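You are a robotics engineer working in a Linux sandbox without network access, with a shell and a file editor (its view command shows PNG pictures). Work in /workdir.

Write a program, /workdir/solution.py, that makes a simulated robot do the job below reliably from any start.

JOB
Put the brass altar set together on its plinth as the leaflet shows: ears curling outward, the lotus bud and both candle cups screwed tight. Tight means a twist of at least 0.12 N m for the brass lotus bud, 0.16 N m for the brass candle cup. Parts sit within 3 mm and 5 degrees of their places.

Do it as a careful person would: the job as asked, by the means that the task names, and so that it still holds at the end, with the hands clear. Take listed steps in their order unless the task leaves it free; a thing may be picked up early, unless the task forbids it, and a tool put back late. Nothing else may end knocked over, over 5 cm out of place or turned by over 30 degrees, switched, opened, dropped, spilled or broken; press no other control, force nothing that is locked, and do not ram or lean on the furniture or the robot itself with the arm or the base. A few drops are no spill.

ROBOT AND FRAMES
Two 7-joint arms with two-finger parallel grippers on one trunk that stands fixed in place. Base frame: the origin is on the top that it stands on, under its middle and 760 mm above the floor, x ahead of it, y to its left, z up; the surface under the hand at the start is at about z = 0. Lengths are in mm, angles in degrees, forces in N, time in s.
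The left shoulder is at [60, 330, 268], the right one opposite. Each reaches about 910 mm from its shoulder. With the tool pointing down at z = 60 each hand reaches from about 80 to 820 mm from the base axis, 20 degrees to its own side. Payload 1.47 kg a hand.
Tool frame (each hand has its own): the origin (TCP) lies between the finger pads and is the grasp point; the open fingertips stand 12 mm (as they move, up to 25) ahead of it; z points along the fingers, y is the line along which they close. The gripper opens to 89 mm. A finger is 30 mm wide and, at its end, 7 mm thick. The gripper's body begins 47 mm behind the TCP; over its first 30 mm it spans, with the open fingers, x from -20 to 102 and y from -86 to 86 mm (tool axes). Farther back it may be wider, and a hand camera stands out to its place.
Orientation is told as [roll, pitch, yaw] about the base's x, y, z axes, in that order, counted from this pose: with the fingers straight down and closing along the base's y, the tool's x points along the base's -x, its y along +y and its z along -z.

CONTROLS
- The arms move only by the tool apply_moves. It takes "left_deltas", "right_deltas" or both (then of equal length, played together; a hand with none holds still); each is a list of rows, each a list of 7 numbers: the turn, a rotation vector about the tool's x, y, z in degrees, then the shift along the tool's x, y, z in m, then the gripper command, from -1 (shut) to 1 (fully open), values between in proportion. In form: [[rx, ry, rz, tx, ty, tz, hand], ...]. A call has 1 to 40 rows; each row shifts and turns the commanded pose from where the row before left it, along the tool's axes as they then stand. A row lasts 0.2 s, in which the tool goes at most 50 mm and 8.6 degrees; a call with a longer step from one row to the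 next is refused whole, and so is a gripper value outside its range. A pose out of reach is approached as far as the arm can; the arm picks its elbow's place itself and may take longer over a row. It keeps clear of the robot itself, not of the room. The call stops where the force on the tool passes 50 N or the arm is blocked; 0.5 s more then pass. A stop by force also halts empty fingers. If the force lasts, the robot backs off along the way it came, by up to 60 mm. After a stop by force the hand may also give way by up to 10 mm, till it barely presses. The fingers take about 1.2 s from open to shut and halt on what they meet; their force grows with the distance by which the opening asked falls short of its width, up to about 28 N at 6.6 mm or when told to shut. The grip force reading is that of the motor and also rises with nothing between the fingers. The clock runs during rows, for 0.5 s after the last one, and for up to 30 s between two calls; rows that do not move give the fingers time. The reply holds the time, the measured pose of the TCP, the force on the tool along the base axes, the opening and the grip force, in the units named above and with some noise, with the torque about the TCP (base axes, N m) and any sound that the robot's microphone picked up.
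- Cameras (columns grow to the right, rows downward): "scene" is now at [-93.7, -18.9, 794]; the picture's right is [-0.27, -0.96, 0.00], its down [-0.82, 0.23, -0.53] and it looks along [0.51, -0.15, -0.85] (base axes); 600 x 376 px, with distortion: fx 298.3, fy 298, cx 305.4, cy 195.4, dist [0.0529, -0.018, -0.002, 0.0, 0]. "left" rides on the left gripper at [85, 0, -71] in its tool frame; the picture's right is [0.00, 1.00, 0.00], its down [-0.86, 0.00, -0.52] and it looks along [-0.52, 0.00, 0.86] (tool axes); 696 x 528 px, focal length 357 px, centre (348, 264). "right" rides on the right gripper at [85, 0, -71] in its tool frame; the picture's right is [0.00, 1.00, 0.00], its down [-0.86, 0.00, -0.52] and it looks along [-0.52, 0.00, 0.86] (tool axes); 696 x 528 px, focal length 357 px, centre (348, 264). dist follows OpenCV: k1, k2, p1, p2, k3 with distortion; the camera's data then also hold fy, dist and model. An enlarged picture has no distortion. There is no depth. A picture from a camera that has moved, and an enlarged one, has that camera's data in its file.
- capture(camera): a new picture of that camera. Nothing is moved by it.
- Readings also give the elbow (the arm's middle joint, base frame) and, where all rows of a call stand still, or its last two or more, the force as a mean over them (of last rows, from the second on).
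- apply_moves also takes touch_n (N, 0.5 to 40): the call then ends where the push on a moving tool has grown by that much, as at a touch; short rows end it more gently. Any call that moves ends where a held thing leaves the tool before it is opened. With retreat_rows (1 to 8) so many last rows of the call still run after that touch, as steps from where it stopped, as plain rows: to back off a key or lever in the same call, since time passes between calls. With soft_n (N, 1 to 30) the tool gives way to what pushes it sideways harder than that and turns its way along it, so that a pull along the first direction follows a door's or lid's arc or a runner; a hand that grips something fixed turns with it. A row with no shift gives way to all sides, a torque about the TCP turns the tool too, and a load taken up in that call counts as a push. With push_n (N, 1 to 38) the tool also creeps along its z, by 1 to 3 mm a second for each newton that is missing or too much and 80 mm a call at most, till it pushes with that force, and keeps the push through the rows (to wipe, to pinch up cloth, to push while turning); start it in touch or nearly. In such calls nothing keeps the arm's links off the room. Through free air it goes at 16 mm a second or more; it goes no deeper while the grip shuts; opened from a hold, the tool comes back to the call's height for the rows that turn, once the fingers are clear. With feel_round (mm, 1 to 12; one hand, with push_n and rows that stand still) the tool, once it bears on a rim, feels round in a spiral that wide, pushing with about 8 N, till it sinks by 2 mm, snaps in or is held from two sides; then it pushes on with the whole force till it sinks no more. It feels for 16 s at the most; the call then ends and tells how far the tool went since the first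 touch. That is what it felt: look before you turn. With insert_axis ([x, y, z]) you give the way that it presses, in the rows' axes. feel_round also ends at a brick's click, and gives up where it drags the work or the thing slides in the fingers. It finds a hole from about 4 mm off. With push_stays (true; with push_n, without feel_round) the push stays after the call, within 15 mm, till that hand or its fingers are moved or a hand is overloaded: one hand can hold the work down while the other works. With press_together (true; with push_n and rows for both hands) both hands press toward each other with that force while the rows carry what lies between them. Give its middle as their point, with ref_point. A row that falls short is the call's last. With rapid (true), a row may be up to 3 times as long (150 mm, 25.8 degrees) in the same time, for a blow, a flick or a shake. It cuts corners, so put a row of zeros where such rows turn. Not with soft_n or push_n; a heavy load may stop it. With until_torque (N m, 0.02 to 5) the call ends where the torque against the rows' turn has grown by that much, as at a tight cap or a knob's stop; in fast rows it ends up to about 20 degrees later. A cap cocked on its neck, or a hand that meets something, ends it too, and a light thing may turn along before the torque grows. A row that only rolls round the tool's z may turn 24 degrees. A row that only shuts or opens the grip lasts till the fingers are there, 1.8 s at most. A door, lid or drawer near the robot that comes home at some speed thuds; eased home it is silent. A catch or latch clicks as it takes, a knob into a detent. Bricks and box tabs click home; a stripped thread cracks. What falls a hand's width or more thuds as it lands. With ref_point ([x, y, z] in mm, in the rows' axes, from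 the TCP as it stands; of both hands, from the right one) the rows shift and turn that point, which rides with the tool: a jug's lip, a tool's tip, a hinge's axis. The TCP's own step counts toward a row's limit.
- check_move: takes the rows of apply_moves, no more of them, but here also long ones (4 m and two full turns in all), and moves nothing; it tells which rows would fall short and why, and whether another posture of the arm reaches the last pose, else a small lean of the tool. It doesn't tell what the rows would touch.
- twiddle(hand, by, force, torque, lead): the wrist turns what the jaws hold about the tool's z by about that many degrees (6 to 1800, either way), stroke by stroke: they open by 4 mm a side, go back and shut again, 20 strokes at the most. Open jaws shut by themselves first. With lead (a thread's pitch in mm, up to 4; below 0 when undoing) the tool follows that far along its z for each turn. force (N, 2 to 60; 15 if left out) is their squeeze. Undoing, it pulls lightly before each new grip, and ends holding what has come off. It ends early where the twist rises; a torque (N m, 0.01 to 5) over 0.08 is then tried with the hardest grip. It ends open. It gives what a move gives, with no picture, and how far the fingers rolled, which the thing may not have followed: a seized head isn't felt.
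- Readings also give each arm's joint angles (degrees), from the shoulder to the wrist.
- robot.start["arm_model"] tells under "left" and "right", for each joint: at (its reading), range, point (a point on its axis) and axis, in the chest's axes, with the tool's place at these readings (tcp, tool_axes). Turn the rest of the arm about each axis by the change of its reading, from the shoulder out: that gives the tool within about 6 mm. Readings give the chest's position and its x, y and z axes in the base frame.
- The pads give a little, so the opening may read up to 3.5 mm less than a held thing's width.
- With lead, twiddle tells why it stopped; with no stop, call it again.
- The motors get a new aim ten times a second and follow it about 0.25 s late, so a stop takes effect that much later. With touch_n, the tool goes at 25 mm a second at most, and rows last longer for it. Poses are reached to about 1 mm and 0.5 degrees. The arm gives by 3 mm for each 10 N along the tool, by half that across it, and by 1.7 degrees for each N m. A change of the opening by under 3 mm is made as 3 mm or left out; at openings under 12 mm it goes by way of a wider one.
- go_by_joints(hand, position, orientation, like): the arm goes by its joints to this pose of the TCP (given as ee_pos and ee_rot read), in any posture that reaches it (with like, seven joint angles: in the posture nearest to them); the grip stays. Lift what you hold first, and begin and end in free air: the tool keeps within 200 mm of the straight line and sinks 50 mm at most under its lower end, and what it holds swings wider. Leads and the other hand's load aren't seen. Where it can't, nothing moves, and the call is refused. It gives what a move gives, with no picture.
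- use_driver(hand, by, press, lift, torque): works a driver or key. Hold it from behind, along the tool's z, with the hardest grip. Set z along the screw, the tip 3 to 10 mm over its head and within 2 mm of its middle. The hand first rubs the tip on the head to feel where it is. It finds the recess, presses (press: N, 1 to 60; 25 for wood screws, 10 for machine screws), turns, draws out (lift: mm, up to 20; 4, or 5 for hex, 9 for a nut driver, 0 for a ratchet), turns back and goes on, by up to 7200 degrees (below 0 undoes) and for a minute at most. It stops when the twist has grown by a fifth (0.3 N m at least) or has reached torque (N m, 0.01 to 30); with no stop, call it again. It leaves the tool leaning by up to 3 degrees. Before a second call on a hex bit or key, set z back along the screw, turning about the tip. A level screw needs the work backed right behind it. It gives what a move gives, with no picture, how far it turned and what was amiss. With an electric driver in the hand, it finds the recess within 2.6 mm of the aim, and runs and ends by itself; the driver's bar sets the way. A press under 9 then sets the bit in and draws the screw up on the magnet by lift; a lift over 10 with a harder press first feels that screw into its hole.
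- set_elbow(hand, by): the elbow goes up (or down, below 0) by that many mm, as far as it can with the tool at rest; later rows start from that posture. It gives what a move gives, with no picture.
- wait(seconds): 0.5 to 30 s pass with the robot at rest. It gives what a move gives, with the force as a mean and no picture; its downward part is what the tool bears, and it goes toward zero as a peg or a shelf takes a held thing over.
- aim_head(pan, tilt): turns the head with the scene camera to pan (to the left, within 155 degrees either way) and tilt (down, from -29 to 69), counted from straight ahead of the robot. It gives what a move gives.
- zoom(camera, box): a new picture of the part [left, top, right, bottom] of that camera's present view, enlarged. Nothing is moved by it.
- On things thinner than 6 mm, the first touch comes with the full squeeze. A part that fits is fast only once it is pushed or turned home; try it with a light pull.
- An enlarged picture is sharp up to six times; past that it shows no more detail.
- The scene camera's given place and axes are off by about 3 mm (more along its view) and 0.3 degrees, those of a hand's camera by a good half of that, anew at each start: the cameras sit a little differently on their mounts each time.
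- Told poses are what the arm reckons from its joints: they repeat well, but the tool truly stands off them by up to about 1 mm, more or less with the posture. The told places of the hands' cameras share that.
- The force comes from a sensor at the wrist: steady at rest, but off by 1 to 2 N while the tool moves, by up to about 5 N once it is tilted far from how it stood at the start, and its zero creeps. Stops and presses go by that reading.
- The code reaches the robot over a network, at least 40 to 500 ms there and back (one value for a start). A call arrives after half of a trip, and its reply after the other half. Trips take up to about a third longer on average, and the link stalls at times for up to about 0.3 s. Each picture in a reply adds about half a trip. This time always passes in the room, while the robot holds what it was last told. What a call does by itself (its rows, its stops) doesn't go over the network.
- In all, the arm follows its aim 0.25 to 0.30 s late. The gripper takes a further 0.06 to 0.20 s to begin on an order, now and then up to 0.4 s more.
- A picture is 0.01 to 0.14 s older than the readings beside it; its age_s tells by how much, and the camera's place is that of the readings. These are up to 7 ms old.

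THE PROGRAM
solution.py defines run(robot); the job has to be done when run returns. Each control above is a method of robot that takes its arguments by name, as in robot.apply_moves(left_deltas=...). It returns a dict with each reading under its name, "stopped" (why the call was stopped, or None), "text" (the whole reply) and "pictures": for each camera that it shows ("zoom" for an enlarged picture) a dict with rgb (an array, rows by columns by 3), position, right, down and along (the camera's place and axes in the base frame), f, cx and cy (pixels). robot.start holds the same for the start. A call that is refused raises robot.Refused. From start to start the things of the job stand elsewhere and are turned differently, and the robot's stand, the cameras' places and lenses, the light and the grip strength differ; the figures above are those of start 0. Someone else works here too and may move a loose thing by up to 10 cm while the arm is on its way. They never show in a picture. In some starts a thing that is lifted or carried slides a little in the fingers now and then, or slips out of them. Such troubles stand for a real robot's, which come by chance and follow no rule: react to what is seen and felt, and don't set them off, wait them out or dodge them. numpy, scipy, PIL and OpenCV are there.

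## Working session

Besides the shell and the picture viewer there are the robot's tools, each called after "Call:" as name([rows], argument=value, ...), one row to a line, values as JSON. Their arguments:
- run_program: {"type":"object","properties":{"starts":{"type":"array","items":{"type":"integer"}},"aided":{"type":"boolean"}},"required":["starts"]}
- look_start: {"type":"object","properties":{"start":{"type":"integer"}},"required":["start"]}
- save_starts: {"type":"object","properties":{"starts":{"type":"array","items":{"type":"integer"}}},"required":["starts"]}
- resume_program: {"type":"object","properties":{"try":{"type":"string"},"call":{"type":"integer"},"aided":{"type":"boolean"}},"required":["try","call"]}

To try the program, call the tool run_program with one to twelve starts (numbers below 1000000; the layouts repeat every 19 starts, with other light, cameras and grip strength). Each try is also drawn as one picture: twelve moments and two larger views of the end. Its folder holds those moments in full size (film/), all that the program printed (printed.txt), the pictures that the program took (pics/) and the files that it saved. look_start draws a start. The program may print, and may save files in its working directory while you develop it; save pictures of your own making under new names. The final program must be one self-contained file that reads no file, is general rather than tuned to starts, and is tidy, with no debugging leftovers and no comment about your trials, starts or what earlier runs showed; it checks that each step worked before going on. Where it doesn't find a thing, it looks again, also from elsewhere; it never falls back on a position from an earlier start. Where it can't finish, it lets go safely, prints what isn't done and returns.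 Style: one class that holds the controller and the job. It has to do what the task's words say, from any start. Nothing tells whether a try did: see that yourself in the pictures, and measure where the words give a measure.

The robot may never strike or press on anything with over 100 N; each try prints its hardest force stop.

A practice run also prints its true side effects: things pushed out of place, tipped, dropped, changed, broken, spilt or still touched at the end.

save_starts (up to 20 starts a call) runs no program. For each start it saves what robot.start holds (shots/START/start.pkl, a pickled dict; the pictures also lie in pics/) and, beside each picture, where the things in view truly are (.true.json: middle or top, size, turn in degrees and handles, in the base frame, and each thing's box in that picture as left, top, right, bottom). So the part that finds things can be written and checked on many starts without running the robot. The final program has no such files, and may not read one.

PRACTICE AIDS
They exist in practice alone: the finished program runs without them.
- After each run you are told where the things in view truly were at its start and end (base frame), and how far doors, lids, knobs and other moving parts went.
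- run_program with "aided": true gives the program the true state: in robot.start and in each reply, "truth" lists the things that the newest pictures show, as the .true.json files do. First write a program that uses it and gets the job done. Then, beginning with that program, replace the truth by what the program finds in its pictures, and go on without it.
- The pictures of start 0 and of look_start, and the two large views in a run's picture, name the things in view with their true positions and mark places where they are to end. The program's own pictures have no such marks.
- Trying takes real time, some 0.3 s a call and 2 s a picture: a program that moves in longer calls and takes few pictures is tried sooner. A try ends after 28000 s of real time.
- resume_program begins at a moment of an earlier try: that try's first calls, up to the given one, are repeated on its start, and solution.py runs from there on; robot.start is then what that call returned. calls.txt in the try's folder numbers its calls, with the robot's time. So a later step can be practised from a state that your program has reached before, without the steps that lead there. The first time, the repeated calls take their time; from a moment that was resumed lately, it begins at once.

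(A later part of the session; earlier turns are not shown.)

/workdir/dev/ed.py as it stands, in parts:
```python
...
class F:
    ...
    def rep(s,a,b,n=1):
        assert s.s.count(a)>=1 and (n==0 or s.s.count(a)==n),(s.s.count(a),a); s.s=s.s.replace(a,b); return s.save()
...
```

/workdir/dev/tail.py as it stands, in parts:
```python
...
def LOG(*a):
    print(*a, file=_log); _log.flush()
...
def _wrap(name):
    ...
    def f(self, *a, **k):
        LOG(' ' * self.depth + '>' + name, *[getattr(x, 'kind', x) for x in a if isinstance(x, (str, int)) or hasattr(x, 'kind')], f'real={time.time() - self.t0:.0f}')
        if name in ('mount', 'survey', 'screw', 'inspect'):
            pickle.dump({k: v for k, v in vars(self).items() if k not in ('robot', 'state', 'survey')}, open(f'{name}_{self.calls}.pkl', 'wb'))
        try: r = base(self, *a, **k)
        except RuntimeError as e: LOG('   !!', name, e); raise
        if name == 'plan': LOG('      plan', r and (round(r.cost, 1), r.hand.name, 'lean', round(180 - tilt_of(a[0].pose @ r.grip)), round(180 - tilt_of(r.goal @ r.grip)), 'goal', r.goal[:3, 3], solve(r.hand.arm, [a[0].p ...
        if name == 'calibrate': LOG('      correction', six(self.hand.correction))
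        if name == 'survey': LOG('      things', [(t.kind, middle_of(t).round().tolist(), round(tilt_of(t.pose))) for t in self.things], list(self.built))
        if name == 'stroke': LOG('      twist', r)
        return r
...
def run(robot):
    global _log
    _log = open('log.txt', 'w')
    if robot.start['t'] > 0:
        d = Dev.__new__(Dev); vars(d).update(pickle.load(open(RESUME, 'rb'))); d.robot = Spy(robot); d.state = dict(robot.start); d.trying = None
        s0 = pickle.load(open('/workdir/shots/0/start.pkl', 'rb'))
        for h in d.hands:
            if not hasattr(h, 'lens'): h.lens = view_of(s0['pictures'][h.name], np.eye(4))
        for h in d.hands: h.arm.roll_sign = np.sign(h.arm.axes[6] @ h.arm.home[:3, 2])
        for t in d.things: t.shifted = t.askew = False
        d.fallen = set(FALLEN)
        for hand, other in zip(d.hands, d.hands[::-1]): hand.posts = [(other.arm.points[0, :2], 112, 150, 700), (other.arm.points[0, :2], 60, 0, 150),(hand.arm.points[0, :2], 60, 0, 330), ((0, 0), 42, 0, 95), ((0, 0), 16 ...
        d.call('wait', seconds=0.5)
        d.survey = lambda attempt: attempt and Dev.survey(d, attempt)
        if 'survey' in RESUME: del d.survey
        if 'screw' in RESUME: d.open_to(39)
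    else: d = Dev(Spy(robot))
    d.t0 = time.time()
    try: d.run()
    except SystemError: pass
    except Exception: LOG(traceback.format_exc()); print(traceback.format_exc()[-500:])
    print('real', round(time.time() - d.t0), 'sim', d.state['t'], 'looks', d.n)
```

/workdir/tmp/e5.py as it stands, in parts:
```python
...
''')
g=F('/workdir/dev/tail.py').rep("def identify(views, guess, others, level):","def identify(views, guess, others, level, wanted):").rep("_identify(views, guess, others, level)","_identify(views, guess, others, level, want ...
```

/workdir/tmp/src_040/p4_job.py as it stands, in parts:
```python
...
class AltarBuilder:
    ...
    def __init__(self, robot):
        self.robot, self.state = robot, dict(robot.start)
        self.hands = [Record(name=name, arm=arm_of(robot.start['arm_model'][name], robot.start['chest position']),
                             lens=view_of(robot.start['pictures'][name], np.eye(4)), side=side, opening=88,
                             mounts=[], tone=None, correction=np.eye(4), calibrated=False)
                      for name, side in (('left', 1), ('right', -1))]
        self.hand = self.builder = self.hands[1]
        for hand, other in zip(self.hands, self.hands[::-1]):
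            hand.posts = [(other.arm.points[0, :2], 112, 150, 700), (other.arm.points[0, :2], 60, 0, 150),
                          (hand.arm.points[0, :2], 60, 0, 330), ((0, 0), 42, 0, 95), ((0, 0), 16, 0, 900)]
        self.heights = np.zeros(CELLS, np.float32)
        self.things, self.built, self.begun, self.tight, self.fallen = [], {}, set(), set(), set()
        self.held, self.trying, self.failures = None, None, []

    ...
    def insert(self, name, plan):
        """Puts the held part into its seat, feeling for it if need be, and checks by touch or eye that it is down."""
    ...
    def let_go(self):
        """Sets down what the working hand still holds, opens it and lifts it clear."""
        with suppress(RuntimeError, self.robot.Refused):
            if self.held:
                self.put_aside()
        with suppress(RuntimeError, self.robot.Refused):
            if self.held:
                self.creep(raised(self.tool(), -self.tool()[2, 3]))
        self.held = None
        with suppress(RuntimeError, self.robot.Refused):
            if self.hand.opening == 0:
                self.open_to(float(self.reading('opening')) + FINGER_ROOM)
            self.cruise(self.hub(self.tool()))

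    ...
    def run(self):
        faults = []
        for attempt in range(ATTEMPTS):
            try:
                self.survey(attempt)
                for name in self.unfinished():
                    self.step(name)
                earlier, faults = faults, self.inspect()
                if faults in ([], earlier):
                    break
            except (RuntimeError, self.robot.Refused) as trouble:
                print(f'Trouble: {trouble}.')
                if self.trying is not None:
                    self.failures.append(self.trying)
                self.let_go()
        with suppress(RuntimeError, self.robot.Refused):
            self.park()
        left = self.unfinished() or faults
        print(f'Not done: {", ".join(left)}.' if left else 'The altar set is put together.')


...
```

```bash
cd /workdir && cat src/p2_vision.py
```

```text
# ---------------------------------------------------------------- pictures

def camera_pose(picture):
    pose = shift(*picture['position'])
    pose[:3, :3] = Rotation.from_matrix(np.transpose([picture[k] for k in ('right', 'down', 'along')])).as_matrix()
    return pose


def view_of(picture, correction):
    told = camera_pose(picture)
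    return Record(told=told, pose=told @ correction, f=picture['f'],
                  centre=np.array([picture['cx'], picture['cy']]) - 0.5,
                  rgb=cv2.GaussianBlur(np.asarray(picture['rgb'], np.float32), (0, 0), 0.8))


def project(view, points):
    local = moved(inv(view.pose), points)
    return view.centre + view.f * local[..., :2] / np.maximum(local[..., 2:], 1)


def inside(view, pixels, margin=0):
    return ((pixels >= margin) & (pixels <= np.array(view.rgb.shape[1::-1]) - 1 - margin)).all(-1)


def sample(image, pixels):
    return cv2.remap(np.asarray(image, np.float32), pixels.astype(np.float32), None, cv2.INTER_LINEAR)


def fill(image, pixels, value=1):
    hull = cv2.convexHull(np.round(np.clip(pixels, -2000, 2000) * 8).astype(np.int32))
    cv2.fillConvexPoly(image, hull, value, shift=3)


def disc(radius):
    return cv2.getStructuringElement(cv2.MORPH_ELLIPSE, (2 * radius + 1, 2 * radius + 1))


def silhouette(view, things, grow=0):
    mask = np.zeros(view.rgb.shape[:2], np.uint8)
    for thing in things:
        for piece in thing.shape.pieces:
            fill(mask, project(view, moved(thing.pose, piece)))
    return cv2.dilate(mask, np.ones((2 * grow + 1, 2 * grow + 1), np.uint8)) > 0


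def chain_mask(view, chains):
    """The pixels that chains of balls cover; each chain has rows of x, y, z and radius."""
    mask = np.zeros(view.rgb.shape[:2], np.uint8)
    ball = unit(np.array(list(product((-1, 0, 1), repeat=3)), float))
    for link in (np.linspace(a, b, 12) for chain in chains for a, b in zip(chain, chain[1:])):
        for *centre, radius in link[moved(inv(view.pose), link[:, :3])[:, 2] > link[:, 3] + 20]:
            fill(mask, project(view, centre + radius * ball))
    return mask > 0


def tones(rgb):
    """Redness, yellowness and brightness, as logarithms."""
    red, green, blue = np.moveaxis(np.log(rgb + 6), -1, 0)
    return red - green, green - blue, (red + green + blue) / 3


def table_tone(views):
    """The commonest pale colour in these views: the table under this light and camera."""
    red, yellow, bright = tones(np.vstack([view.rgb[::4, ::4].reshape(-1, 3) for view in views]))
    pale = bright > np.median(bright) - 0.4
    green, warm = (yellow - red)[pale], (yellow + red)[pale]
    level = np.percentile(green, 75)
    for _ in range(5):
        near = abs(green - level) < 0.03
        level = np.median(green[near])
    return (np.median(warm[near]) - level) / 2, (np.median(warm[near]) + level) / 2


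def materials(view, table):
    """Masks of what each pixel is made of."""
    red, yellow, bright = tones(view.rgb)
    red, yellow = red - table[0], yellow - table[1]
    bare = (abs(cv2.blur(yellow - red, (3, 3))) < 0.045) & (abs(yellow + red) < 0.25)
    bare &= bright > np.percentile(bright, 75) - 0.8
    brass = (yellow > 0.36) & (red > 0.26 * yellow) & (yellow - red > 0.17)
    brass |= ndimage.binary_dilation(brass, np.ones((3, 3))) & (yellow > 0.22) & (yellow - red > 0.1)
    wood = (red > 0.17) & (yellow > 0.17) & (abs(yellow - red) < 0.15)
    return {'table': ndimage.binary_opening(bare, np.ones((5, 5))),
            'brass': ndimage.binary_fill_holes(brass) & ~ndimage.binary_opening(bare, np.ones((9, 9))),
            'wood': ndimage.binary_opening(wood, np.ones((3, 3))),
            'rosewood': (red - yellow > 0.14) & (red > 0.17) & (yellow < 0.2)}


# ---------------------------------------------------------------- measuring by edges

def along_loop(view, loop, spacing):
    """Points along a closed line, with the picture's normals that point out of it."""
    pixels = project(view, loop)
    sides = np.roll(pixels, -1, 0) - pixels
    ends = np.r_[0, np.cumsum(norm(sides, axis=1))]
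    at = np.arange(spacing / 2, ends[-1], spacing)
    side = np.searchsorted(ends, at) - 1
    share = ((at - ends[side]) / np.diff(ends)[side])[:, None]
    normals = sides[:, ::-1] * (1, -1)
    return (loop[side] * (1 - share) + np.roll(loop, -1, 0)[side] * share,
            unit(normals[side]) * np.sign((normals * pixels).sum()))


def outline(view, thing, others):
    """The visible edges of a thing: points, normals in the picture, and which are rims."""
    eye, shape = view.pose[:3, 3], thing.shape
    spacing = max(3, view.f / norm(middle_of(thing) - eye) * min(shape.radius / 30, 2))
    loops = [moved(thing.pose, piece) for piece in shape.pieces]
    loops = [p[cv2.convexHull(project(view, p).astype(np.float32), returnPoints=False)[:, 0]] for p in loops]
    rims = [moved(thing.pose, rim) for rim in shape.rims] if tilt_of(thing.pose) < 30 else []
    lines = [along_loop(view, loop, spacing) for loop in loops + rims]
    points, normals = (np.vstack(part) for part in zip(*lines))
    rim = np.concatenate([np.full(len(line[0]), i >= len(loops)) for i, line in enumerate(lines)])
    keep = inside(view, project(view, points), 6)
    if shape.material != 'brass':
        keep &= moved(inv(thing.pose), points)[:, 2] > shape.points[:, 2].max() - 0.1
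    out = normals @ view.pose[:3, :2].T
    for step in (0.2, 1.0):
        keep[keep] = rim[keep] | np.isinf(first_hit(thing, eye, (points + step * out)[keep]))
    keep[keep & rim] = first_hit(thing, eye, points[keep & rim]) > 0.99
    for other in others:
        beyond = first_hit(other, eye, (points + 1.2 * out)[keep])
        before = first_hit(other, eye, (points - 0.8 * out)[keep])
        alike = other.shape.material == shape.material
        keep[keep] = (before > 0.995) & np.where(alike & ~rim[keep], np.isinf(beyond), beyond > 0.995)
    return points[keep], normals[keep], rim[keep]


def edges(view, thing, others, reach):
    """Searches a view for the thing's edges within reach of where they should be.

    Gives the model's points, the normals of the planes through the camera and the edges
    found, each point's distance from its plane, and whether an edge was found at all.
    """
    points, normals, rim = outline(view, thing, others)
    if not len(points):
        return points, points, np.zeros(0), np.zeros(0, bool)
    eye = view.pose[:3, 3]
    span = max(reach * view.f / norm(points.mean(0) - eye), 2.5)
    step = max(span / 14, 0.7)
    offsets = np.arange(-int(span / step) - 5, int(span / step) + 6) * step
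    pixels = project(view, points)
    lines = pixels[:, None] + offsets[:, None] * normals[:, None]
    across = normals[:, None, ::-1] * (1, -1) * max(step, 1.2)
    limit = np.array(view.rgb.shape[1::-1]) - 1
    colours = sum(sample(view.rgb, np.clip(lines + k * across, 0, limit)) for k in (-1, 0, 1)) / 3
    slope = norm(colours[:, 5:-3] - colours[:, 3:-5], axis=-1)
    red, yellow, bright = tones(colours)
    yellow = np.minimum(yellow - view.tone[1], 1 if thing.kind == 'ear' else 0.5)  # no edges within the brass
    tone = {'brass': yellow, 'rosewood': red - yellow, 'wood': red}[thing.shape.material]
    tone = np.where(rim[:, None], -bright, tone)
    score = slope * np.clip((tone[:, :-8] - tone[:, 8:] - 0.03) * 4, 0, 1)
    row, best = np.arange(len(points)), score[:, 1:-1].argmax(1) + 1
    low, peak, high = (slope[row, best + k] for k in (-1, 0, 1))
    between = np.clip((low - high) / np.minimum(2 * (low - 2 * peak + high), -1e-3), -1, 1)
    found = (pixels + (offsets[best + 4] + between * step)[:, None] * normals - view.centre) / view.f
    planes = unit(np.c_[normals, -(normals * found).sum(1)]) @ view.pose[:3, :3].T
    return points, planes, ((points - eye) * planes).sum(1), score[row, best] > 1.5


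def leverage(points, planes, frame):
    """How the distances from the planes change with a small twist in a frame."""
    planes = planes @ frame[:3, :3]
    return np.c_[planes, np.radians(np.cross(moved(inv(frame), points), planes))]


def robust_step(slopes, gaps, weights, sofar, spread, scale):
    """The change of parameters that closes the gaps, with outliers played down."""
    step = np.zeros(len(spread))
    for width in scale * np.array([4, 3, 2, 1.5, 1, 1, 1]):
        weighted = slopes.T * weights / (1 + ((gaps + slopes @ step) / width) ** 2) ** 2
        step = np.linalg.solve(weighted @ slopes + np.diag(spread ** -2.0), -weighted @ gaps - sofar / spread ** 2)
    return step


def fit(thing, views, others, spread, frame=None, reaches=(6, 4, 2, 1, 1)):
    """Fits a thing's pose to its edges; spread is how far each of its six freedoms may be off.

    Gives the pose, how many points of the outline are visible, the share of them that lie
    on an edge, and that share for the upper and lower ends of the outline alone.
    """
    frame = shift(*middle_of(thing)) if frame is None else frame
    trial, total = thing_of(thing.kind, thing.pose), np.zeros(7)
    spread = np.r_[spread, 0.02]  # the seventh freedom swells the outline, as blur and glare do
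    for reach in reaches:
        seen = [edges(view, trial, others + view.blinds + view.held, reach) for view in views]
        points, planes, gaps, found = (np.concatenate(part) for part in zip(*seen))
        if found.sum() < 8:
            return Record(pose=thing.pose, count=len(found), match=0.0, ends=0.0)
        slopes = np.c_[leverage(points, planes, frame @ twist(total[:6])), np.ones(len(gaps))]
        step = robust_step(slopes, gaps + total[6], found * 3000 / max(found.sum(), 100), total, spread, reach / 4)
        total += step
        trial.pose = frame @ twist(total[:6]) @ inv(frame) @ thing.pose
    tolerance = 0.3 + 0.5 * norm(middle_of(trial) - views[0].pose[:3, 3]) / views[0].f
    good = found & (abs(gaps + slopes[:, :6] @ step[:6]) < tolerance)
    ends = abs(planes @ views[0].pose[:3, 0]) < 0.7
    return Record(pose=trial.pose, count=len(good), match=good.mean(), ends=good[ends].sum() / max(ends.sum(), 1))


def fit_camera(views, things):
    """Finds how a camera sits off its told place, from views of the same standing things."""
    spread = np.r_[3, 3, 3, 0.3, 0.3, 0.3, np.tile([9, 9, 0.15, 0.02, 0.02, 5], len(things)),
                   np.tile([0.25, 0.25, 0.25, 0.02, 0.02, 0.02], len(views))]
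    total = np.zeros((len(spread) // 6, 6))
    starts = [(shift(*middle_of(thing)), thing.pose) for thing in things]
    for reach in (8, 5, 3, 2, 1, 1):
        rows = []
        for (i, thing), (j, view) in product(enumerate(things, 1), enumerate(views, 1 + len(things))):
            others = [other for other in things if other is not thing] + view.blinds
            points, planes, gaps, found = edges(view, thing, others, reach)
            slopes = np.zeros((len(points), len(total), 6))
            slopes[:, i] = leverage(points, planes, starts[i - 1][0])
            slopes[:, 0] = slopes[:, j] = -leverage(points, planes, view.pose)
            rows.append((slopes.reshape(-1, total.size), gaps, found * 8.0))
        total += robust_step(*map(np.concatenate, zip(*rows)), total.ravel(), spread, reach / 3).reshape(-1, 6)
        for thing, (frame, pose), six in zip(things, starts, total[1:]):
            thing.pose = frame @ twist(six) @ inv(frame) @ pose
        for view, six in zip(views, total[1 + len(things):]):
            view.pose = view.told @ twist(total[0]) @ twist(six)
    return twist(total[0])


# ---------------------------------------------------------------- finding things

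CELL = 2.0
CORNER = np.array([-400.0, -1200.0])
CELLS = (1000, 800)


def cell_of(points):
    return (np.asarray(points)[..., :2] - CORNER) / CELL


def under(cells, points):
    """The values of a map, or of a stack of maps, under points."""
    column, row = np.moveaxis(np.clip(cell_of(points) + 0.5, 0, np.array(CELLS[::-1]) - 1).astype(int), -1, 0)
    return cells[..., row, column]


def level_pixels(view, z, every=1):
    """Where a view sees the cells of the map at a height, as rows along y by columns along x."""
    y, x = np.ogrid[:CELLS[0]:every, :CELLS[1]:every]
    frame = (inv(view.pose) @ shift(*CORNER, z)).astype(np.float32)
    right, down, along = (np.float32(a * CELL * x) + np.float32(b * CELL * y) + c for a, b, _, c in frame[:3])
    return np.dstack([right, down]) * np.float32(view.f) / np.maximum(along, 1)[..., None] + np.float32(view.centre)


def shadow(view, kind, pose):
    """The cells of the table that a thing hides from a camera, and the corner of that patch."""
    eye, shape = view.pose[:3, 3], SHAPES[kind]
    points = moved(pose, shape.points)
    cells = cell_of(eye + (points - eye) * eye[2] / np.maximum(eye[2] - points[:, 2:], eye[2] / 4))
    corner = np.floor(cells.min(0)).astype(int)
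    size = np.ceil(cells.max(0)).astype(int) - corner + 1
    patch = np.zeros(size[::-1] * 4, np.uint8)
    for part in np.split(cells - corner, np.cumsum([len(piece) for piece in shape.pieces[:-1]])):
        fill(patch, part * 4 + 1.5, 255)
    return cv2.resize(patch, size, interpolation=cv2.INTER_AREA) / np.float32(255), corner


def cut(image, corner, size):
    return cv2.getRectSubPix(image, tuple(map(int, size)), tuple(map(float, corner + (np.array(size) - 1) / 2)))


def slide(views, maps, kind, pose, reach):
    """Slides a thing over the table to where its silhouettes cover the most evidence."""
    cells = int(reach / CELL)
    gains = 0
    for view, evidence in zip(views, maps):
        patch, corner = shadow(view, kind, pose)
        window = cut(evidence, corner - cells, np.array(patch.shape[::-1]) + 2 * cells)
        gains = gains + cv2.matchTemplate(window, patch, cv2.TM_CCORR)
    row, column = np.unravel_index(gains.argmax(), gains.shape)
    return gains.max(), shift((column - cells) * CELL, (row - cells) * CELL, 0) @ pose


def yaws_of(kind, rest):
    upright = abs(turn(*rest)[2, 2]) > 0.99
    if upright and kind in ROUND:
        return [0]
    whole = 180 if upright else 360
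    return np.linspace(0, whole, int(np.radians(whole) * SHAPES[kind].radius / 8), endpoint=False)


def best_guess(views, maps, kinds, at, reach, rests, least):
    """The kind and resting pose that explain the most of the evidence near a place."""
    options = []
    for kind, rest in ((kind, rest) for kind in kinds for rest in rests(kind)):
        shadows = [shadow(view, kind, resting(kind, rest, 0, at)) for view in views]
        margin = int((reach + SHAPES[kind].radius / 2) / CELL)
        there = sum((cut(evidence, corner - margin, np.array(patch.shape[::-1]) + 2 * margin) > 0).sum()
                    for evidence, (patch, corner) in zip(maps, shadows))
        area = sum(patch.sum() for patch, _ in shadows)
        if there > 0.35 * area:
            options.append((area, kind, rest))
    best = Record(gain=0)
    for area, kind, rest in sorted(options, reverse=True):
        if area < best.gain:
            break
        poses = (resting(kind, rest, yaw, at) for yaw in yaws_of(kind, rest))
        pose = max((slide(views[:3], maps[:3], kind, pose, reach) for pose in poses), key=lambda found: found[0])[1]
        pivot = shift(*moved(pose, SHAPES[kind].middle))
        poses = (pivot @ turn(0, 0, k * 150 / SHAPES[kind].radius) @ inv(pivot) @ pose for k in (0, -1, 1, -2, 2))
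        gain, pose = max((slide(views, maps, kind, pose, 10) for pose in poses), key=lambda found: found[0])
        shadows = [shadow(view, kind, pose) for view in views]
        seen = sum((patch * (cut(evidence, corner, patch.shape[::-1]) != 0)).sum()
                   for evidence, (patch, corner) in zip(maps, shadows))
        if gain > max(best.gain, least * seen) and seen > 0.45 * area:
            best = Record(gain=gain, thing=thing_of(kind, pose))
    return best


def evidence_for(view, material, known):
    """Per pixel: above 0 for unexplained material, below 0 for anything else, 0 where nothing is seen."""
    masks = view.materials
    own = masks[material]
    if material == 'rosewood':  # the parts hide much of the plinth
        own = own | masks['brass'] & (cv2.morphologyEx(np.uint8(own), cv2.MORPH_CLOSE, disc(45)) > 0)
    picture = np.select([own, masks['table'], masks['brass']], [1, -1, 0], -0.8)
    picture[view.blind | silhouette(view, [thing for thing in known if thing.shape.material == material], 3)] = 0
    return picture.astype(np.float32)


def detect(views, known, wanted, least=0.55, ground=lambda at: 0, rests=RESTS.get):
    """Finds the wanted things, all of one material, where the known ones explain nothing.

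    least is the mean evidence that a silhouette must cover; ground gives the height on which a thing
    would rest at a place, or None where none is sought; rests gives the turns to try for a kind.
    """
    groups, found, tried = [look_alikes(kind) for kind in wanted], [], set()
    pixels = [level_pixels(view, 0) for view in views]
    levels = [[level_pixels(view, z, 2) for view in views] for z in (8, 38)]
    while groups:
        pictures = [evidence_for(view, SHAPES[wanted[0]].material, known + found) for view in views]
        maps = [sample(picture, at) for picture, at in zip(pictures, pixels)]
        spots = False
        for level in levels:
            votes = np.array([sample(picture, at) for picture, at in zip(pictures, level)])
            ayes = (votes > 0.5).sum(0)
            spots = spots | (ayes >= min(2, len(views))) & (ayes > 0.45 * (votes != 0).sum(0)) & (votes.min(0) > -0.95)
        kinds, guesses = sorted(set(sum(groups, ()))), []
        for rows, columns in ndimage.find_objects(ndimage.label(spots)[0]):
            ends = (columns.start, rows.start), (columns.stop, rows.stop)
            low, high = (np.array(ends) - 0.5) * 2 * CELL + CORNER
            at, size = (low + high) / 2, (high - low).max()
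            if ends in tried or ground(at) is None or size < 0.4 * min(SHAPES[kind].radius for kind in kinds):
                continue
            window = cell_of(low).round() - 8, (high - low) / CELL + 16
            shares = [np.mean(cut(evidence, *window) != 0) for evidence in maps]
            use = [i for i in np.argsort(shares)[::-1][:5] if shares[i] > 0.5 * max(shares)]
            guess = best_guess([views[i] for i in use], [maps[i] for i in use], kinds, (*at, ground(at)),
                               size / 2 + 12, rests, least)
            if guess.gain:
                guesses.append(guess)
            else:
                tried.add(ends)
        fresh = []
        for guess in sorted(guesses, key=lambda g: -g.gain):
            apart = all(norm(middle_of(guess.thing) - middle_of(other)) > other.shape.radius + 25 for other in fresh)
            if apart and look_alikes(guess.thing.kind) in groups:
                groups.remove(look_alikes(guess.thing.kind))
                fresh.append(guess.thing)
        if not fresh:
            break
        found += fresh
    return found


def resting_spread(thing):
    """How far a resting thing may be off in x, y, z and turned about them."""
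    if abs(thing.pose[2, 2]) > 0.98:
        return 8, 8, 0.2, 0.1, 0.1, 0.01 if thing.kind in ROUND else 6
    return (8, 8, 0.01, 0.01, 0.01, 15) if lies_flat(thing) else (8, 8, 0.4, 2, 2, 15)


def pierced(view, pose):
    """Whether a pan's hole is seen at a pose; from above, a pan and the lid have the same outline."""
    _, yellow, bright = tones(sample(view.rgb, project(view, moved(pose, (0, 0, 2)))[None, None])[0, 0])
    return yellow - view.tone[1] < 0.33 and bright > np.log(np.median(view.rgb)) - 1.1


def identify(views, guess, others, level, wanted):
    """Tells which of the wanted kinds a thing is and finds how it rests, from close views."""
    results = []
    at = (*middle_of(guess)[:2], level)
    for kind in (kind for kind in look_alikes(guess.kind) if kind in wanted):
        for rest in RESTS[kind]:
            if len(look_alikes(kind)) == 1:
                poses = [guess.pose] * (rest == RESTS[kind][0])
            else:
                poses = [resting(kind, rest, yaw, at) for yaw in yaws_of(kind, rest)[::2]]
            for pose in poses:
                trial = thing_of(kind, pose)
                result = fit(trial, views, others, resting_spread(trial), reaches=(9, 7, 5, 3, 2, 1, 1))
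                odds = -0.12 * (rest[0] == 180) + (kind == 'pan') * (0.4 if pierced(views[0], result.pose) else -0.2)
                results.append(Record(kind=kind, odds=odds, **vars(result)))
    return max(results, key=lambda result: result.match + result.odds)


def perch(views, thing, others):
    """Fits a thing that may have missed its seat and lie on top of it; gives its pose and its worst view's match."""
    frame, spread = shift(*middle_of(thing)), (8, 8, 8, 12, 12, 0.01 if thing.kind in ROUND else 12)
    guesses = [turn(0, 0, toward) @ twist((off, 0, z, 0, tilt, 0)) @ turn(0, 0, -toward) for toward in range(0, 360, 45)
               for off, z, tilt in ((8, 6, 10), (12, 6, -25), (22, 6, 0), (25, 6, 30), (32, -4, 70))]
    best = Record(pose=thing.pose, match=0)
    for guess in [np.eye(4)] + guesses:
        trial = thing_of(thing.kind, frame @ guess @ inv(frame) @ thing.pose)
        trial.pose = fit(trial, views, others, spread, reaches=(12, 9, 7, 5, 3, 2, 1, 1)).pose
        checks = [fit(trial, [view], others, (0.3, 0.3, 0.3, 0.1, 0.1, 0.1), reaches=(1,)) for view in views]
        match, miss = min(check.match * (check.count > 25) for check in checks), middle_of(trial) - middle_of(thing)
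        if match > best.match and norm(miss) < 45 and miss[2] > -12:
            best = Record(pose=trial.pose, match=match)
    return best


def support(views, thing, others):
    """The share of a thing's visible silhouette that has its colour; None where little is visible."""
    agree = visible = whole = 0
    for view in views:
        mask = silhouette(view, [thing])
        whole = max(whole, shadow(view, thing.kind, thing.pose)[0].sum() * (CELL * view.f / view.pose[2, 3]) ** 2 / 2)
        if mask.any():
            mask &= ~view.blind & ~silhouette(view, [other for other in others if other.shape.material == 'brass'], 2)
            own = view.materials[thing.shape.material]
            bare = view.materials['table'] | view.materials['rosewood'] | view.materials['wood']
            agree += (mask & own).sum()
            visible += (mask & (own | bare)).sum()
    return agree / visible if visible > 0.3 * whole else None


def carve(views, things):
    """A map of how high unknown things may stand: space seen against the bare table is free."""
    marks = []
    for view in views:
        free = view.materials['table'] | silhouette(view, things, 9)
        marks.append(np.where(view.blind, 0, np.where(ndimage.binary_closing(free, np.ones((5, 5))) | free, -9, 1)))
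    heights = unknown = 0
    for z in range(0, 300, 10):
        votes = np.array([sample(mark, level_pixels(view, z, 4)) for view, mark in zip(views, marks)])
        solid_here = votes.min(0) > -4
        if z == 0:
            unknown = solid_here & (votes.max(0) > 0.5)
        heights = np.where(unknown & solid_here & ((heights == z) | ((votes > 0.5).sum(0) > 2)), z + 10, heights)
    return np.roll(np.kron(heights, np.ones((4, 4))), (-2, -2), (0, 1)).astype(np.float32)
```

```bash
cd /workdir && python3 - <<'E'
import sys; sys.path.insert(0,'dev')
from ed import F
f=F(4)
f.rep("""        self.robot, self.state = robot, dict(robot.start)
""","""        self.robot, self.state = robot, dict(robot.start)
        self.troubles = RuntimeError, robot.Refused, ValueError, cv2.error  # the last two come of useless pictures
""")
f.rep("with suppress(RuntimeError, self.robot.Refused):","with suppress(*self.troubles):",0)
f.rep("except (RuntimeError, self.robot.Refused) as trouble:","except self.troubles as trouble:")
f=F('/workdir/dev/tail.py')
f.rep("""        except RuntimeError as e: LOG('   !!', name, e); raise
""","""        except RuntimeError as e: LOG('   !!', name, e); raise
        except (ValueError, cv2.error) as e: LOG('   !!', name, traceback.format_exc()); raise
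""")
f.rep("if k not in ('robot', 'state', 'survey')}","if k not in ('robot', 'state', 'survey', 'troubles')}")
f.rep("d.state = dict(robot.start); d.trying = None","d.state = dict(robot.start); d.trying = None; d.troubles = RuntimeError, robot.Refused")
E
grep -n "troubles" src/p4_job.py; awk 'length>120' src/*.py; ./build.sh tail; df -h /workdir | tail -1; du -sh runs
```

```text
119:        self.troubles = RuntimeError, robot.Refused, ValueError, cv2.error  # the last two come of useless pictures
989:        with suppress(*self.troubles):
992:        with suppress(*self.troubles):
996:        with suppress(*self.troubles):
1015:            except self.troubles as trouble:
1020:        with suppress(*self.troubles):
1916 solution.py
/dev/vda        252G   39G   43G  48% /
37G	runs
```

```bash
cd /workdir && du -sh runs/040_start108 runs/040_start108/pics; for d in runs/00* runs/01* runs/02*; do rm -rf $d/pics; done; du -sh runs; df -h /workdir | tail -1
```

```text
262M	runs/040_start108
34G	runs
/dev/vda        252G   36G   47G  44% /
```

Call:
run_program(starts=[120,121,122,123,124,125,126,136,138,146])

```text
start 120: the program ran to its end; ended at 1212 s after 610 calls; force stops 0; side effects: none; picture: runs/041_start120/film.png
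truly, at the start (base frame, mm): rosewood plinth middle [347.0, -500.0, 16.0], turned 132.0 degrees; brass censer middle [442.0, -409.0, 47.0], turned 132.0 degrees; brass ear middle [568.0, -667.0, 44.0], turned 160.0 degrees; brass ear middle [507.0, -644.0, 44.0], turned 160.0 degrees; censer lid middle [513.0, -347.0, 23.0], turned 131.0 degrees; brass candlestick middle [344.0, -319.0, 62.0], turned 128.0 degrees; brass drip pan middle [279.0, -228.0, 8.0], turned -3.0 degrees; brass candlestick middle [415.0, -145.0, 62.0], turned 133.0 degrees; brass drip pan middle [131.0, -237.0, 8.0], turned 131.0 degrees; brass lotus bud middle [494.0, -192.0, 13.0], turned -8.0 degrees; brass candle cup middle [417.0, -280.0, 13.0], turned -128.0 degrees; brass candle cup middle [174.0, -133.0, 13.0], turned -114.0 degrees; slotted block middle [541.0, -657.0, 11.0], turned 160.0 degrees; altar set leaflet middle [162.0, -662.0, 133.0], turned 141.0 degrees; blue plug middle [152.0, -66.0, 7.0], turned 131.0 degrees; yellow plug middle [126.0, -35.0, 7.0], turned 131.0 degrees
truly, at the end (base frame, mm): rosewood plinth middle [348.0, -500.0, 16.0], turned 131.0 degrees; brass censer middle [349.0, -500.0, 72.0], turned 131.0 degrees; brass ear middle [394.0, -551.0, 113.0], turned -49.0 degrees; brass ear middle [304.0, -449.0, 113.0], turned 132.0 degrees; censer lid middle [349.0, -499.0, 134.0], turned 2.0 degrees; brass candlestick middle [427.0, -589.0, 87.0], turned -89.0 degrees; brass drip pan middle [269.0, -409.0, 137.0], turned 58.0 degrees; brass candlestick middle [269.0, -409.0, 87.0], turned -165.0 degrees; brass drip pan middle [427.0, -588.0, 137.0], turned -116.0 degrees; brass lotus bud middle [349.0, -499.0, 165.0], turned 140.0 degrees; brass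 candle cup middle [269.0, -409.0, 155.0], turned -80.0 degrees; brass candle cup middle [427.0, -589.0, 155.0], turned -41.0 degrees; altar set leaflet middle [162.0, -662.0, 133.0], turned 141.0 degrees
The altar set is put together.
real 1604 sim 1212.3 looks 91

start 121: the program ran to its end; ended at 1212 s after 631 calls; force stops 0; side effects: none; picture: runs/041_start121/film.png
truly, at the start (base frame, mm): rosewood plinth middle [383.0, -79.0, 16.0], turned -47.0 degrees; brass censer middle [281.0, -159.0, 47.0], turned -47.0 degrees; brass ear middle [80.0, 86.0, 44.0], turned -20.0 degrees; brass ear middle [141.0, 63.0, 44.0], turned -20.0 degrees; censer lid middle [248.0, -297.0, 23.0], turned -58.0 degrees; brass candlestick middle [347.0, -345.0, 62.0], turned -46.0 degrees; brass drip pan middle [525.0, -267.0, 8.0], turned -49.0 degrees; brass candlestick middle [233.0, -427.0, 62.0], turned 34.0 degrees; brass drip pan middle [454.0, -412.0, 8.0], turned 52.0 degrees; brass lotus bud middle [386.0, -206.0, 13.0], turned -53.0 degrees; brass candle cup middle [423.0, -294.0, 13.0], turned 149.0 degrees; brass candle cup middle [517.0, -460.0, 13.0], turned -175.0 degrees; altar set leaflet middle [537.0, 85.0, 133.0], turned -44.0 degrees; slotted block middle [107.0, 76.0, 11.0], turned -20.0 degrees
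truly, at the end (base frame, mm): rosewood plinth middle [384.0, -79.0, 16.0], turned -47.0 degrees; brass censer middle [384.0, -79.0, 72.0], turned -48.0 degrees; brass ear middle [430.0, -129.0, 113.0], turned -48.0 degrees; brass ear middle [339.0, -28.0, 113.0], turned 132.0 degrees; censer lid middle [384.0, -79.0, 134.0], turned -138.0 degrees; brass candlestick middle [301.0, 9.0, 87.0], turned 15.0 degrees; brass drip pan middle [466.0, -165.0, 137.0], turned -155.0 degrees; brass candlestick middle [466.0, -165.0, 87.0], turned 108.0 degrees; brass drip pan middle [300.0, 9.0, 137.0], turned -67.0 degrees; brass lotus bud middle [384.0, -79.0, 165.0], turned -23.0 degrees; brass candle cup middle [301.0, 9.0, 155.0], turned 135.0 degrees; brass candle cup middle [466.0, -165.0, 155.0], turned -17.0 degrees
The altar set is put together.
real 1595 sim 1211.8 looks 96

start 122: the program ran to its end; ended at 1232 s after 632 calls; force stops 0; side effects: none; picture: runs/041_start122/film.png
truly, at the start (base frame, mm): rosewood plinth middle [385.0, -112.0, 16.0], turned -51.0 degrees; brass censer middle [295.0, -211.0, 47.0], turned -53.0 degrees; brass ear middle [173.0, 84.0, 44.0], turned -72.0 degrees; brass ear middle [193.0, 22.0, 44.0], turned -72.0 degrees; censer lid middle [200.0, -316.0, 23.0], turned 38.0 degrees; brass candlestick middle [423.0, -335.0, 62.0], turned -12.0 degrees; brass drip pan middle [513.0, -301.0, 8.0], turned -51.0 degrees; brass candlestick middle [324.0, -379.0, 62.0], turned 9.0 degrees; brass drip pan middle [520.0, -398.0, 8.0], turned -46.0 degrees; brass candle cup middle [265.0, -301.0, 13.0], turned -147.0 degrees; brass candle cup middle [399.0, -441.0, 13.0], turned 3.0 degrees; altar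 set leaflet middle [532.0, 13.0, 133.0], turned -52.0 degrees; blue plug middle [544.0, -546.0, 7.0], turned -51.0 degrees; yellow plug middle [569.0, -577.0, 7.0], turned -51.0 degrees; green plug middle [594.0, -608.0, 7.0], turned -51.0 degrees; left party speaker middle [768.0, -477.0, 87.0], turned -51.0 degrees
truly, at the end (base frame, mm): rosewood plinth middle [386.0, -112.0, 16.0], turned -51.0 degrees; brass censer middle [386.0, -111.0, 72.0], turned -52.0 degrees; brass ear middle [344.0, -58.0, 113.0], turned 128.0 degrees; brass ear middle [427.0, -164.0, 113.0], turned -52.0 degrees; censer lid middle [386.0, -110.0, 134.0], turned -54.0 degrees; brass candlestick middle [461.0, -205.0, 87.0], turned -165.0 degrees; brass drip pan middle [460.0, -205.0, 137.0], turned 171.0 degrees; brass candlestick middle [311.0, -17.0, 87.0], turned 56.0 degrees; brass drip pan middle [310.0, -16.0, 137.0], turned -180.0 degrees; brass lotus bud middle [386.0, -110.0, 165.0], turned -157.0 degrees; brass candle cup middle [311.0, -17.0, 155.0], turned -172.0 degrees; brass candle cup middle [461.0, -205.0, 155.0], turned 157.0 degrees
The altar set is put together.
real 1667 sim 1231.5 looks 95

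start 123: the program ran to its end; ended at 1211 s after 654 calls; force stops 0; side effects: none; picture: runs/041_start123/film.png
truly, at the start (base frame, mm): rosewood plinth middle [392.0, -89.0, 16.0], turned -49.0 degrees; brass censer middle [310.0, -189.0, 47.0], turned -47.0 degrees; brass ear middle [223.0, 134.0, 44.0], turned -58.0 degrees; brass ear middle [257.0, 79.0, 44.0], turned -58.0 degrees; censer lid middle [206.0, -329.0, 23.0], turned 72.0 degrees; brass candlestick middle [431.0, -303.0, 62.0], turned -49.0 degrees; brass drip pan middle [526.0, -270.0, 8.0], turned -50.0 degrees; brass candlestick middle [336.0, -372.0, 62.0], turned -172.0 degrees; brass drip pan middle [557.0, -397.0, 8.0], turned 92.0 degrees; brass lotus bud middle [150.0, -18.0, 13.0], turned 80.0 degrees; brass candle cup middle [299.0, -460.0, 13.0], turned 141.0 degrees; brass candle cup middle [463.0, -375.0, 13.0], turned -76.0 degrees; altar set leaflet middle [518.0, 62.0, 133.0], turned -54.0 degrees; slotted block middle [238.0, 110.0, 11.0], turned -58.0 degrees; blue plug middle [565.0, -514.0, 7.0], turned -50.0 degrees
truly, at the end (base frame, mm): rosewood plinth middle [393.0, -89.0, 16.0], turned -49.0 degrees; brass censer middle [393.0, -89.0, 72.0], turned -51.0 degrees; brass ear middle [351.0, -36.0, 113.0], turned 129.0 degrees; brass ear middle [435.0, -141.0, 113.0], turned -51.0 degrees; censer lid middle [393.0, -89.0, 134.0], turned -145.0 degrees; brass candlestick middle [471.0, -179.0, 87.0], turned 4.0 degrees; brass drip pan middle [314.0, 4.0, 137.0], turned -167.0 degrees; brass candlestick middle [314.0, 3.0, 87.0], turned -110.0 degrees; brass drip pan middle [471.0, -178.0, 137.0], turned -154.0 degrees; brass lotus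 bud middle [393.0, -89.0, 165.0], turned 165.0 degrees; brass candle cup middle [471.0, -179.0, 155.0], turned -158.0 degrees; brass candle cup middle [314.0, 3.0, 155.0], turned 9.0 degrees
The altar set is put together.
real 1566 sim 1210.9 looks 91

start 124: the program ran to its end; ended at 1243 s after 668 calls; force stops 0; side effects: none; picture: runs/041_start124/film.png
truly, at the start (base frame, mm): rosewood plinth middle [370.0, -159.0, 16.0], turned -39.0 degrees; brass censer middle [289.0, -262.0, 47.0], turned -44.0 degrees; brass ear middle [142.0, 42.0, 44.0], turned -36.0 degrees; brass ear middle [195.0, 4.0, 44.0], turned -36.0 degrees; censer lid middle [262.0, -551.0, 23.0], turned 92.0 degrees; brass candlestick middle [492.0, -396.0, 62.0], turned 11.0 degrees; brass drip pan middle [536.0, -317.0, 8.0], turned -39.0 degrees; brass candlestick middle [364.0, -376.0, 62.0], turned 10.0 degrees; brass drip pan middle [581.0, -463.0, 8.0], turned -108.0 degrees; brass lotus bud middle [156.0, -129.0, 13.0], turned -65.0 degrees; brass candle cup middle [526.0, -538.0, 13.0], turned -76.0 degrees; altar set leaflet middle [462.0, 41.0, 133.0], turned -31.0 degrees; blue plug middle [619.0, -549.0, 7.0], turned -39.0 degrees; yellow plug middle [650.0, -574.0, 7.0], turned -39.0 degrees; green plug middle [681.0, -599.0, 7.0], turned -39.0 degrees; slotted block middle [165.0, 25.0, 11.0], turned -36.0 degrees
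truly, at the end (base frame, mm): rosewood plinth middle [371.0, -158.0, 16.0], turned -39.0 degrees; brass censer middle [371.0, -157.0, 72.0], turned -40.0 degrees; brass ear middle [319.0, -114.0, 113.0], turned 140.0 degrees; brass ear middle [422.0, -201.0, 113.0], turned -40.0 degrees; censer lid middle [370.0, -157.0, 134.0], turned 178.0 degrees; brass candlestick middle [463.0, -233.0, 87.0], turned 72.0 degrees; brass drip pan middle [277.0, -82.0, 137.0], turned -154.0 degrees; brass candlestick middle [277.0, -81.0, 87.0], turned -104.0 degrees; brass drip pan middle [463.0, -233.0, 137.0], turned 14.0 degrees; brass lotus bud middle [370.0, -157.0, 165.0], turned 5.0 degrees; brass candle cup middle [277.0, -81.0, 155.0], turned -142.0 degrees; brass candle cup middle [463.0, -233.0, 155.0], turned 97.0 degrees
The altar set is put together.
real 1660 sim 1243.3 looks 95

start 125: the program ran to its end; ended at 1139 s after 563 calls; force stops 0; side effects: none; picture: runs/041_start125/film.png
truly, at the start (base frame, mm): rosewood plinth middle [405.0, -87.0, 16.0], turned -38.0 degrees; brass censer middle [339.0, -207.0, 47.0], turned -41.0 degrees; brass ear middle [125.0, 53.0, 44.0], turned -40.0 degrees; brass ear middle [175.0, 11.0, 44.0], turned -40.0 degrees; censer lid middle [191.0, -140.0, 23.0], turned -74.0 degrees; brass candlestick middle [486.0, -279.0, 62.0], turned 160.0 degrees; brass drip pan middle [573.0, -242.0, 8.0], turned -38.0 degrees; brass candlestick middle [420.0, -340.0, 62.0], turned 82.0 degrees; brass drip pan middle [660.0, -359.0, 8.0], turned -11.0 degrees; brass lotus bud middle [415.0, -431.0, 13.0], turned 132.0 degrees; brass candle cup middle [566.0, -339.0, 13.0], turned -80.0 degrees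; altar set leaflet middle [505.0, 97.0, 133.0], turned -33.0 degrees; blue plug middle [660.0, -473.0, 7.0], turned -38.0 degrees; yellow plug middle [692.0, -497.0, 7.0], turned -38.0 degrees; green plug middle [723.0, -522.0, 7.0], turned -38.0 degrees; slotted block middle [147.0, 35.0, 11.0], turned -40.0 degrees
truly, at the end (base frame, mm): rosewood plinth middle [406.0, -87.0, 16.0], turned -38.0 degrees; brass censer middle [406.0, -87.0, 72.0], turned -40.0 degrees; brass ear middle [458.0, -130.0, 113.0], turned -39.0 degrees; brass ear middle [354.0, -44.0, 113.0], turned 140.0 degrees; censer lid middle [406.0, -88.0, 134.0], turned -60.0 degrees; brass candlestick middle [500.0, -161.0, 87.0], turned -107.0 degrees; brass drip pan middle [500.0, -160.0, 137.0], turned 114.0 degrees; brass candlestick middle [312.0, -12.0, 87.0], turned -167.0 degrees; brass drip pan middle [311.0, -12.0, 137.0], turned 129.0 degrees; brass lotus bud middle [406.0, -88.0, 165.0], turned -29.0 degrees; brass candle cup middle [312.0, -12.0, 155.0], turned 125.0 degrees; brass candle cup middle [500.0, -161.0, 155.0], turned 66.0 degrees
The altar set is put together.
real 1470 sim 1139.4 looks 83

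start 126: the program ran to its end; ended at 1176 s after 610 calls; force stops 0; side effects: none; picture: runs/041_start126/film.png
truly, at the start (base frame, mm): rosewood plinth middle [360.0, -109.0, 16.0], turned -42.0 degrees; brass censer middle [276.0, -207.0, 47.0], turned -46.0 degrees; brass ear middle [139.0, 58.0, 44.0], turned -27.0 degrees; brass ear middle [197.0, 29.0, 44.0], turned -27.0 degrees; censer lid middle [208.0, -283.0, 23.0], turned -47.0 degrees; brass candlestick middle [357.0, -459.0, 62.0], turned -26.0 degrees; brass drip pan middle [525.0, -297.0, 8.0], turned -34.0 degrees; brass candlestick middle [191.0, -385.0, 62.0], turned 63.0 degrees; brass drip pan middle [498.0, -465.0, 8.0], turned 135.0 degrees; brass lotus bud middle [196.0, -103.0, 13.0], turned 166.0 degrees; brass candle cup middle [416.0, -359.0, 13.0], turned -69.0 degrees; brass candle cup middle [566.0, -380.0, 13.0], turned 32.0 degrees; altar set leaflet middle [506.0, 92.0, 133.0], turned -56.0 degrees; blue plug middle [586.0, -513.0, 7.0], turned -42.0 degrees; slotted block middle [164.0, 46.0, 11.0], turned -27.0 degrees; yellow plug middle [615.0, -540.0, 7.0], turned -42.0 degrees
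truly, at the end (base frame, mm): rosewood plinth middle [361.0, -109.0, 16.0], turned -43.0 degrees; brass censer middle [361.0, -109.0, 72.0], turned -43.0 degrees; brass ear middle [312.0, -63.0, 113.0], turned 137.0 degrees; brass ear middle [410.0, -155.0, 113.0], turned -43.0 degrees; censer lid middle [361.0, -109.0, 134.0], turned -137.0 degrees; brass candlestick middle [272.0, -27.0, 87.0], turned 42.0 degrees; brass drip pan middle [449.0, -188.0, 137.0], turned 77.0 degrees; brass candlestick middle [449.0, -189.0, 87.0], turned 115.0 degrees; brass drip pan middle [272.0, -26.0, 137.0], turned -96.0 degrees; brass lotus bud middle [361.0, -109.0, 165.0], turned 67.0 degrees; brass candle cup middle [272.0, -27.0, 155.0], turned -29.0 degrees; brass candle cup middle [449.0, -189.0, 155.0], turned 152.0 degrees
The altar set is put together.
real 1535 sim 1176.0 looks 92

start 136: the program ran to its end; ended at 1395 s after 686 calls; force stops 0; side effects: none; picture: runs/041_start136/film.png
truly, at the start (base frame, mm): rosewood plinth middle [305.0, -165.0, 16.0], turned -48.0 degrees; brass censer middle [193.0, -211.0, 47.0], turned -50.0 degrees; brass ear middle [117.0, 48.0, 44.0], turned -61.0 degrees; brass ear middle [149.0, -9.0, 44.0], turned -61.0 degrees; censer lid middle [88.0, -95.0, 23.0], turned 115.0 degrees; brass candlestick middle [200.0, -371.0, 62.0], turned 158.0 degrees; brass drip pan middle [430.0, -385.0, 8.0], turned -53.0 degrees; brass drip pan middle [469.0, -486.0, 8.0], turned 31.0 degrees; brass lotus bud middle [253.0, -431.0, 13.0], turned 36.0 degrees; brass candle cup middle [317.0, -318.0, 13.0], turned -154.0 degrees; brass candle cup middle [417.0, -566.0, 13.0], turned -55.0 degrees;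 altar set leaflet middle [439.0, -15.0, 133.0], turned -43.0 degrees; blue plug middle [491.0, -589.0, 7.0], turned -48.0 degrees; yellow plug middle [518.0, -618.0, 7.0], turned -48.0 degrees; green plug middle [544.0, -648.0, 7.0], turned -48.0 degrees; left party speaker middle [710.0, -507.0, 87.0], turned -48.0 degrees
truly, at the end (base frame, mm): rosewood plinth middle [306.0, -164.0, 16.0], turned -48.0 degrees; brass censer middle [307.0, -164.0, 72.0], turned -49.0 degrees; brass ear middle [262.0, -114.0, 113.0], turned 132.0 degrees; brass ear middle [352.0, -215.0, 113.0], turned -48.0 degrees; censer lid middle [306.0, -164.0, 134.0], turned 86.0 degrees; brass candlestick middle [386.0, -253.0, 87.0], turned -141.0 degrees; brass drip pan middle [225.0, -74.0, 137.0], turned 129.0 degrees; brass candlestick middle [225.0, -75.0, 87.0], turned -116.0 degrees; brass drip pan middle [385.0, -253.0, 137.0], turned 92.0 degrees; brass lotus bud middle [306.0, -164.0, 165.0], turned -84.0 degrees; brass candle cup middle [225.0, -75.0, 155.0], turned -78.0 degrees; brass candle cup middle [386.0, -253.0, 155.0], turned 11.0 degrees
The altar set is put together.
real 1779 sim 1394.7 looks 101

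start 138: the program ran to its end; ended at 1219 s after 590 calls; force stops 0; side effects: none; picture: runs/041_start138/film.png
truly, at the start (base frame, mm): rosewood plinth middle [410.0, -63.0, 16.0], turned -96.0 degrees; brass censer middle [295.0, 19.0, 47.0], turned -88.0 degrees; brass ear middle [376.0, 234.0, 44.0], turned -62.0 degrees; brass ear middle [407.0, 177.0, 44.0], turned -62.0 degrees; censer lid middle [160.0, -55.0, 23.0], turned -116.0 degrees; brass candlestick middle [298.0, -140.0, 62.0], turned 57.0 degrees; brass drip pan middle [321.0, -270.0, 8.0], turned -3.0 degrees; brass candlestick middle [47.0, -103.0, 62.0], turned -34.0 degrees; brass drip pan middle [306.0, -462.0, 8.0], turned -13.0 degrees; brass lotus bud middle [135.0, -190.0, 13.0], turned -162.0 degrees; brass candle cup middle [182.0, -299.0, 13.0], turned -171.0 degrees; brass candle cup middle [252.0, -378.0, 13.0], turned -98.0 degrees; altar set leaflet middle [647.0, 15.0, 133.0], turned -111.0 degrees; slotted block middle [389.0, 209.0, 11.0], turned -62.0 degrees; left party speaker middle [424.0, -592.0, 87.0], turned -96.0 degrees
truly, at the end (base frame, mm): rosewood plinth middle [411.0, -62.0, 16.0], turned -96.0 degrees; brass censer middle [412.0, -61.0, 72.0], turned -96.0 degrees; brass ear middle [419.0, 6.0, 113.0], turned 84.0 degrees; brass ear middle [405.0, -128.0, 113.0], turned -96.0 degrees; censer lid middle [411.0, -61.0, 134.0], turned 159.0 degrees; brass candlestick middle [397.0, -181.0, 87.0], turned 124.0 degrees; brass drip pan middle [397.0, -181.0, 137.0], turned 34.0 degrees; brass candlestick middle [424.0, 57.0, 87.0], turned 28.0 degrees; brass drip pan middle [423.0, 57.0, 137.0], turned 97.0 degrees; brass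 lotus bud middle [411.0, -61.0, 165.0], turned 73.0 degrees; brass candle cup middle [424.0, 57.0, 155.0], turned -54.0 degrees; brass candle cup middle [397.0, -181.0, 155.0], turned -153.0 degrees; microphone receiver middle [416.0, -752.0, 37.0], turned -96.0 degrees; left party speaker middle [424.0, -592.0, 87.0], turned -96.0 degrees; wiring chart middle [641.0, -803.0, 133.0], turned -96.0 degrees
The altar set is put together.
real 1526 sim 1218.8 looks 86

start 146: the program ran to its end; ended at 1615 s after 773 calls; force stops 0; side effects: none; picture: runs/041_start146/film.png
truly, at the start (base frame, mm): rosewood plinth middle [333.0, -173.0, 16.0], turned -40.0 degrees; brass censer middle [251.0, -278.0, 47.0], turned -41.0 degrees; brass ear middle [121.0, 27.0, 44.0], turned -44.0 degrees; brass ear middle [168.0, -18.0, 44.0], turned -44.0 degrees; censer lid middle [250.0, -439.0, 23.0], turned -138.0 degrees; brass candlestick middle [74.0, -119.0, 62.0], turned -56.0 degrees; brass drip pan middle [473.0, -347.0, 8.0], turned -36.0 degrees; brass candlestick middle [332.0, -521.0, 62.0], turned 155.0 degrees; brass drip pan middle [486.0, -473.0, 8.0], turned -114.0 degrees; brass candle cup middle [333.0, -386.0, 13.0], turned 76.0 degrees; brass candle cup middle [588.0, -456.0, 13.0], turned 7.0 degrees; altar set leaflet middle [410.0, 24.0, 133.0], turned -38.0 degrees; blue plug middle [575.0, -567.0, 7.0], turned -40.0 degrees; yellow plug middle [606.0, -593.0, 7.0], turned -40.0 degrees; green plug middle [637.0, -618.0, 7.0], turned -40.0 degrees; slotted block middle [141.0, 7.0, 11.0], turned -44.0 degrees
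truly, at the end (base frame, mm): rosewood plinth middle [333.0, -173.0, 16.0], turned -40.0 degrees; brass censer middle [334.0, -173.0, 72.0], turned -40.0 degrees; brass ear middle [282.0, -129.0, 113.0], turned 140.0 degrees; brass ear middle [386.0, -217.0, 113.0], turned -41.0 degrees; censer lid middle [333.0, -173.0, 134.0], turned 160.0 degrees; brass candlestick middle [425.0, -249.0, 87.0], turned 35.0 degrees; brass drip pan middle [425.0, -249.0, 137.0], turned 105.0 degrees; brass candlestick middle [241.0, -96.0, 87.0], turned -134.0 degrees; brass drip pan middle [240.0, -96.0, 137.0], turned 45.0 degrees; brass lotus bud middle [333.0, -173.0, 165.0], turned 54.0 degrees; brass candle cup middle [241.0, -96.0, 155.0], turned -100.0 degrees; brass candle cup middle [425.0, -249.0, 155.0], turned -125.0 degrees
Trouble: the lid slipped out of the fingers.
Trouble: the pan slipped out of the fingers.
Trouble: the pan slipped out of the fingers.
The altar set is put together.
real 1878 sim 1615.0 looks 139
```

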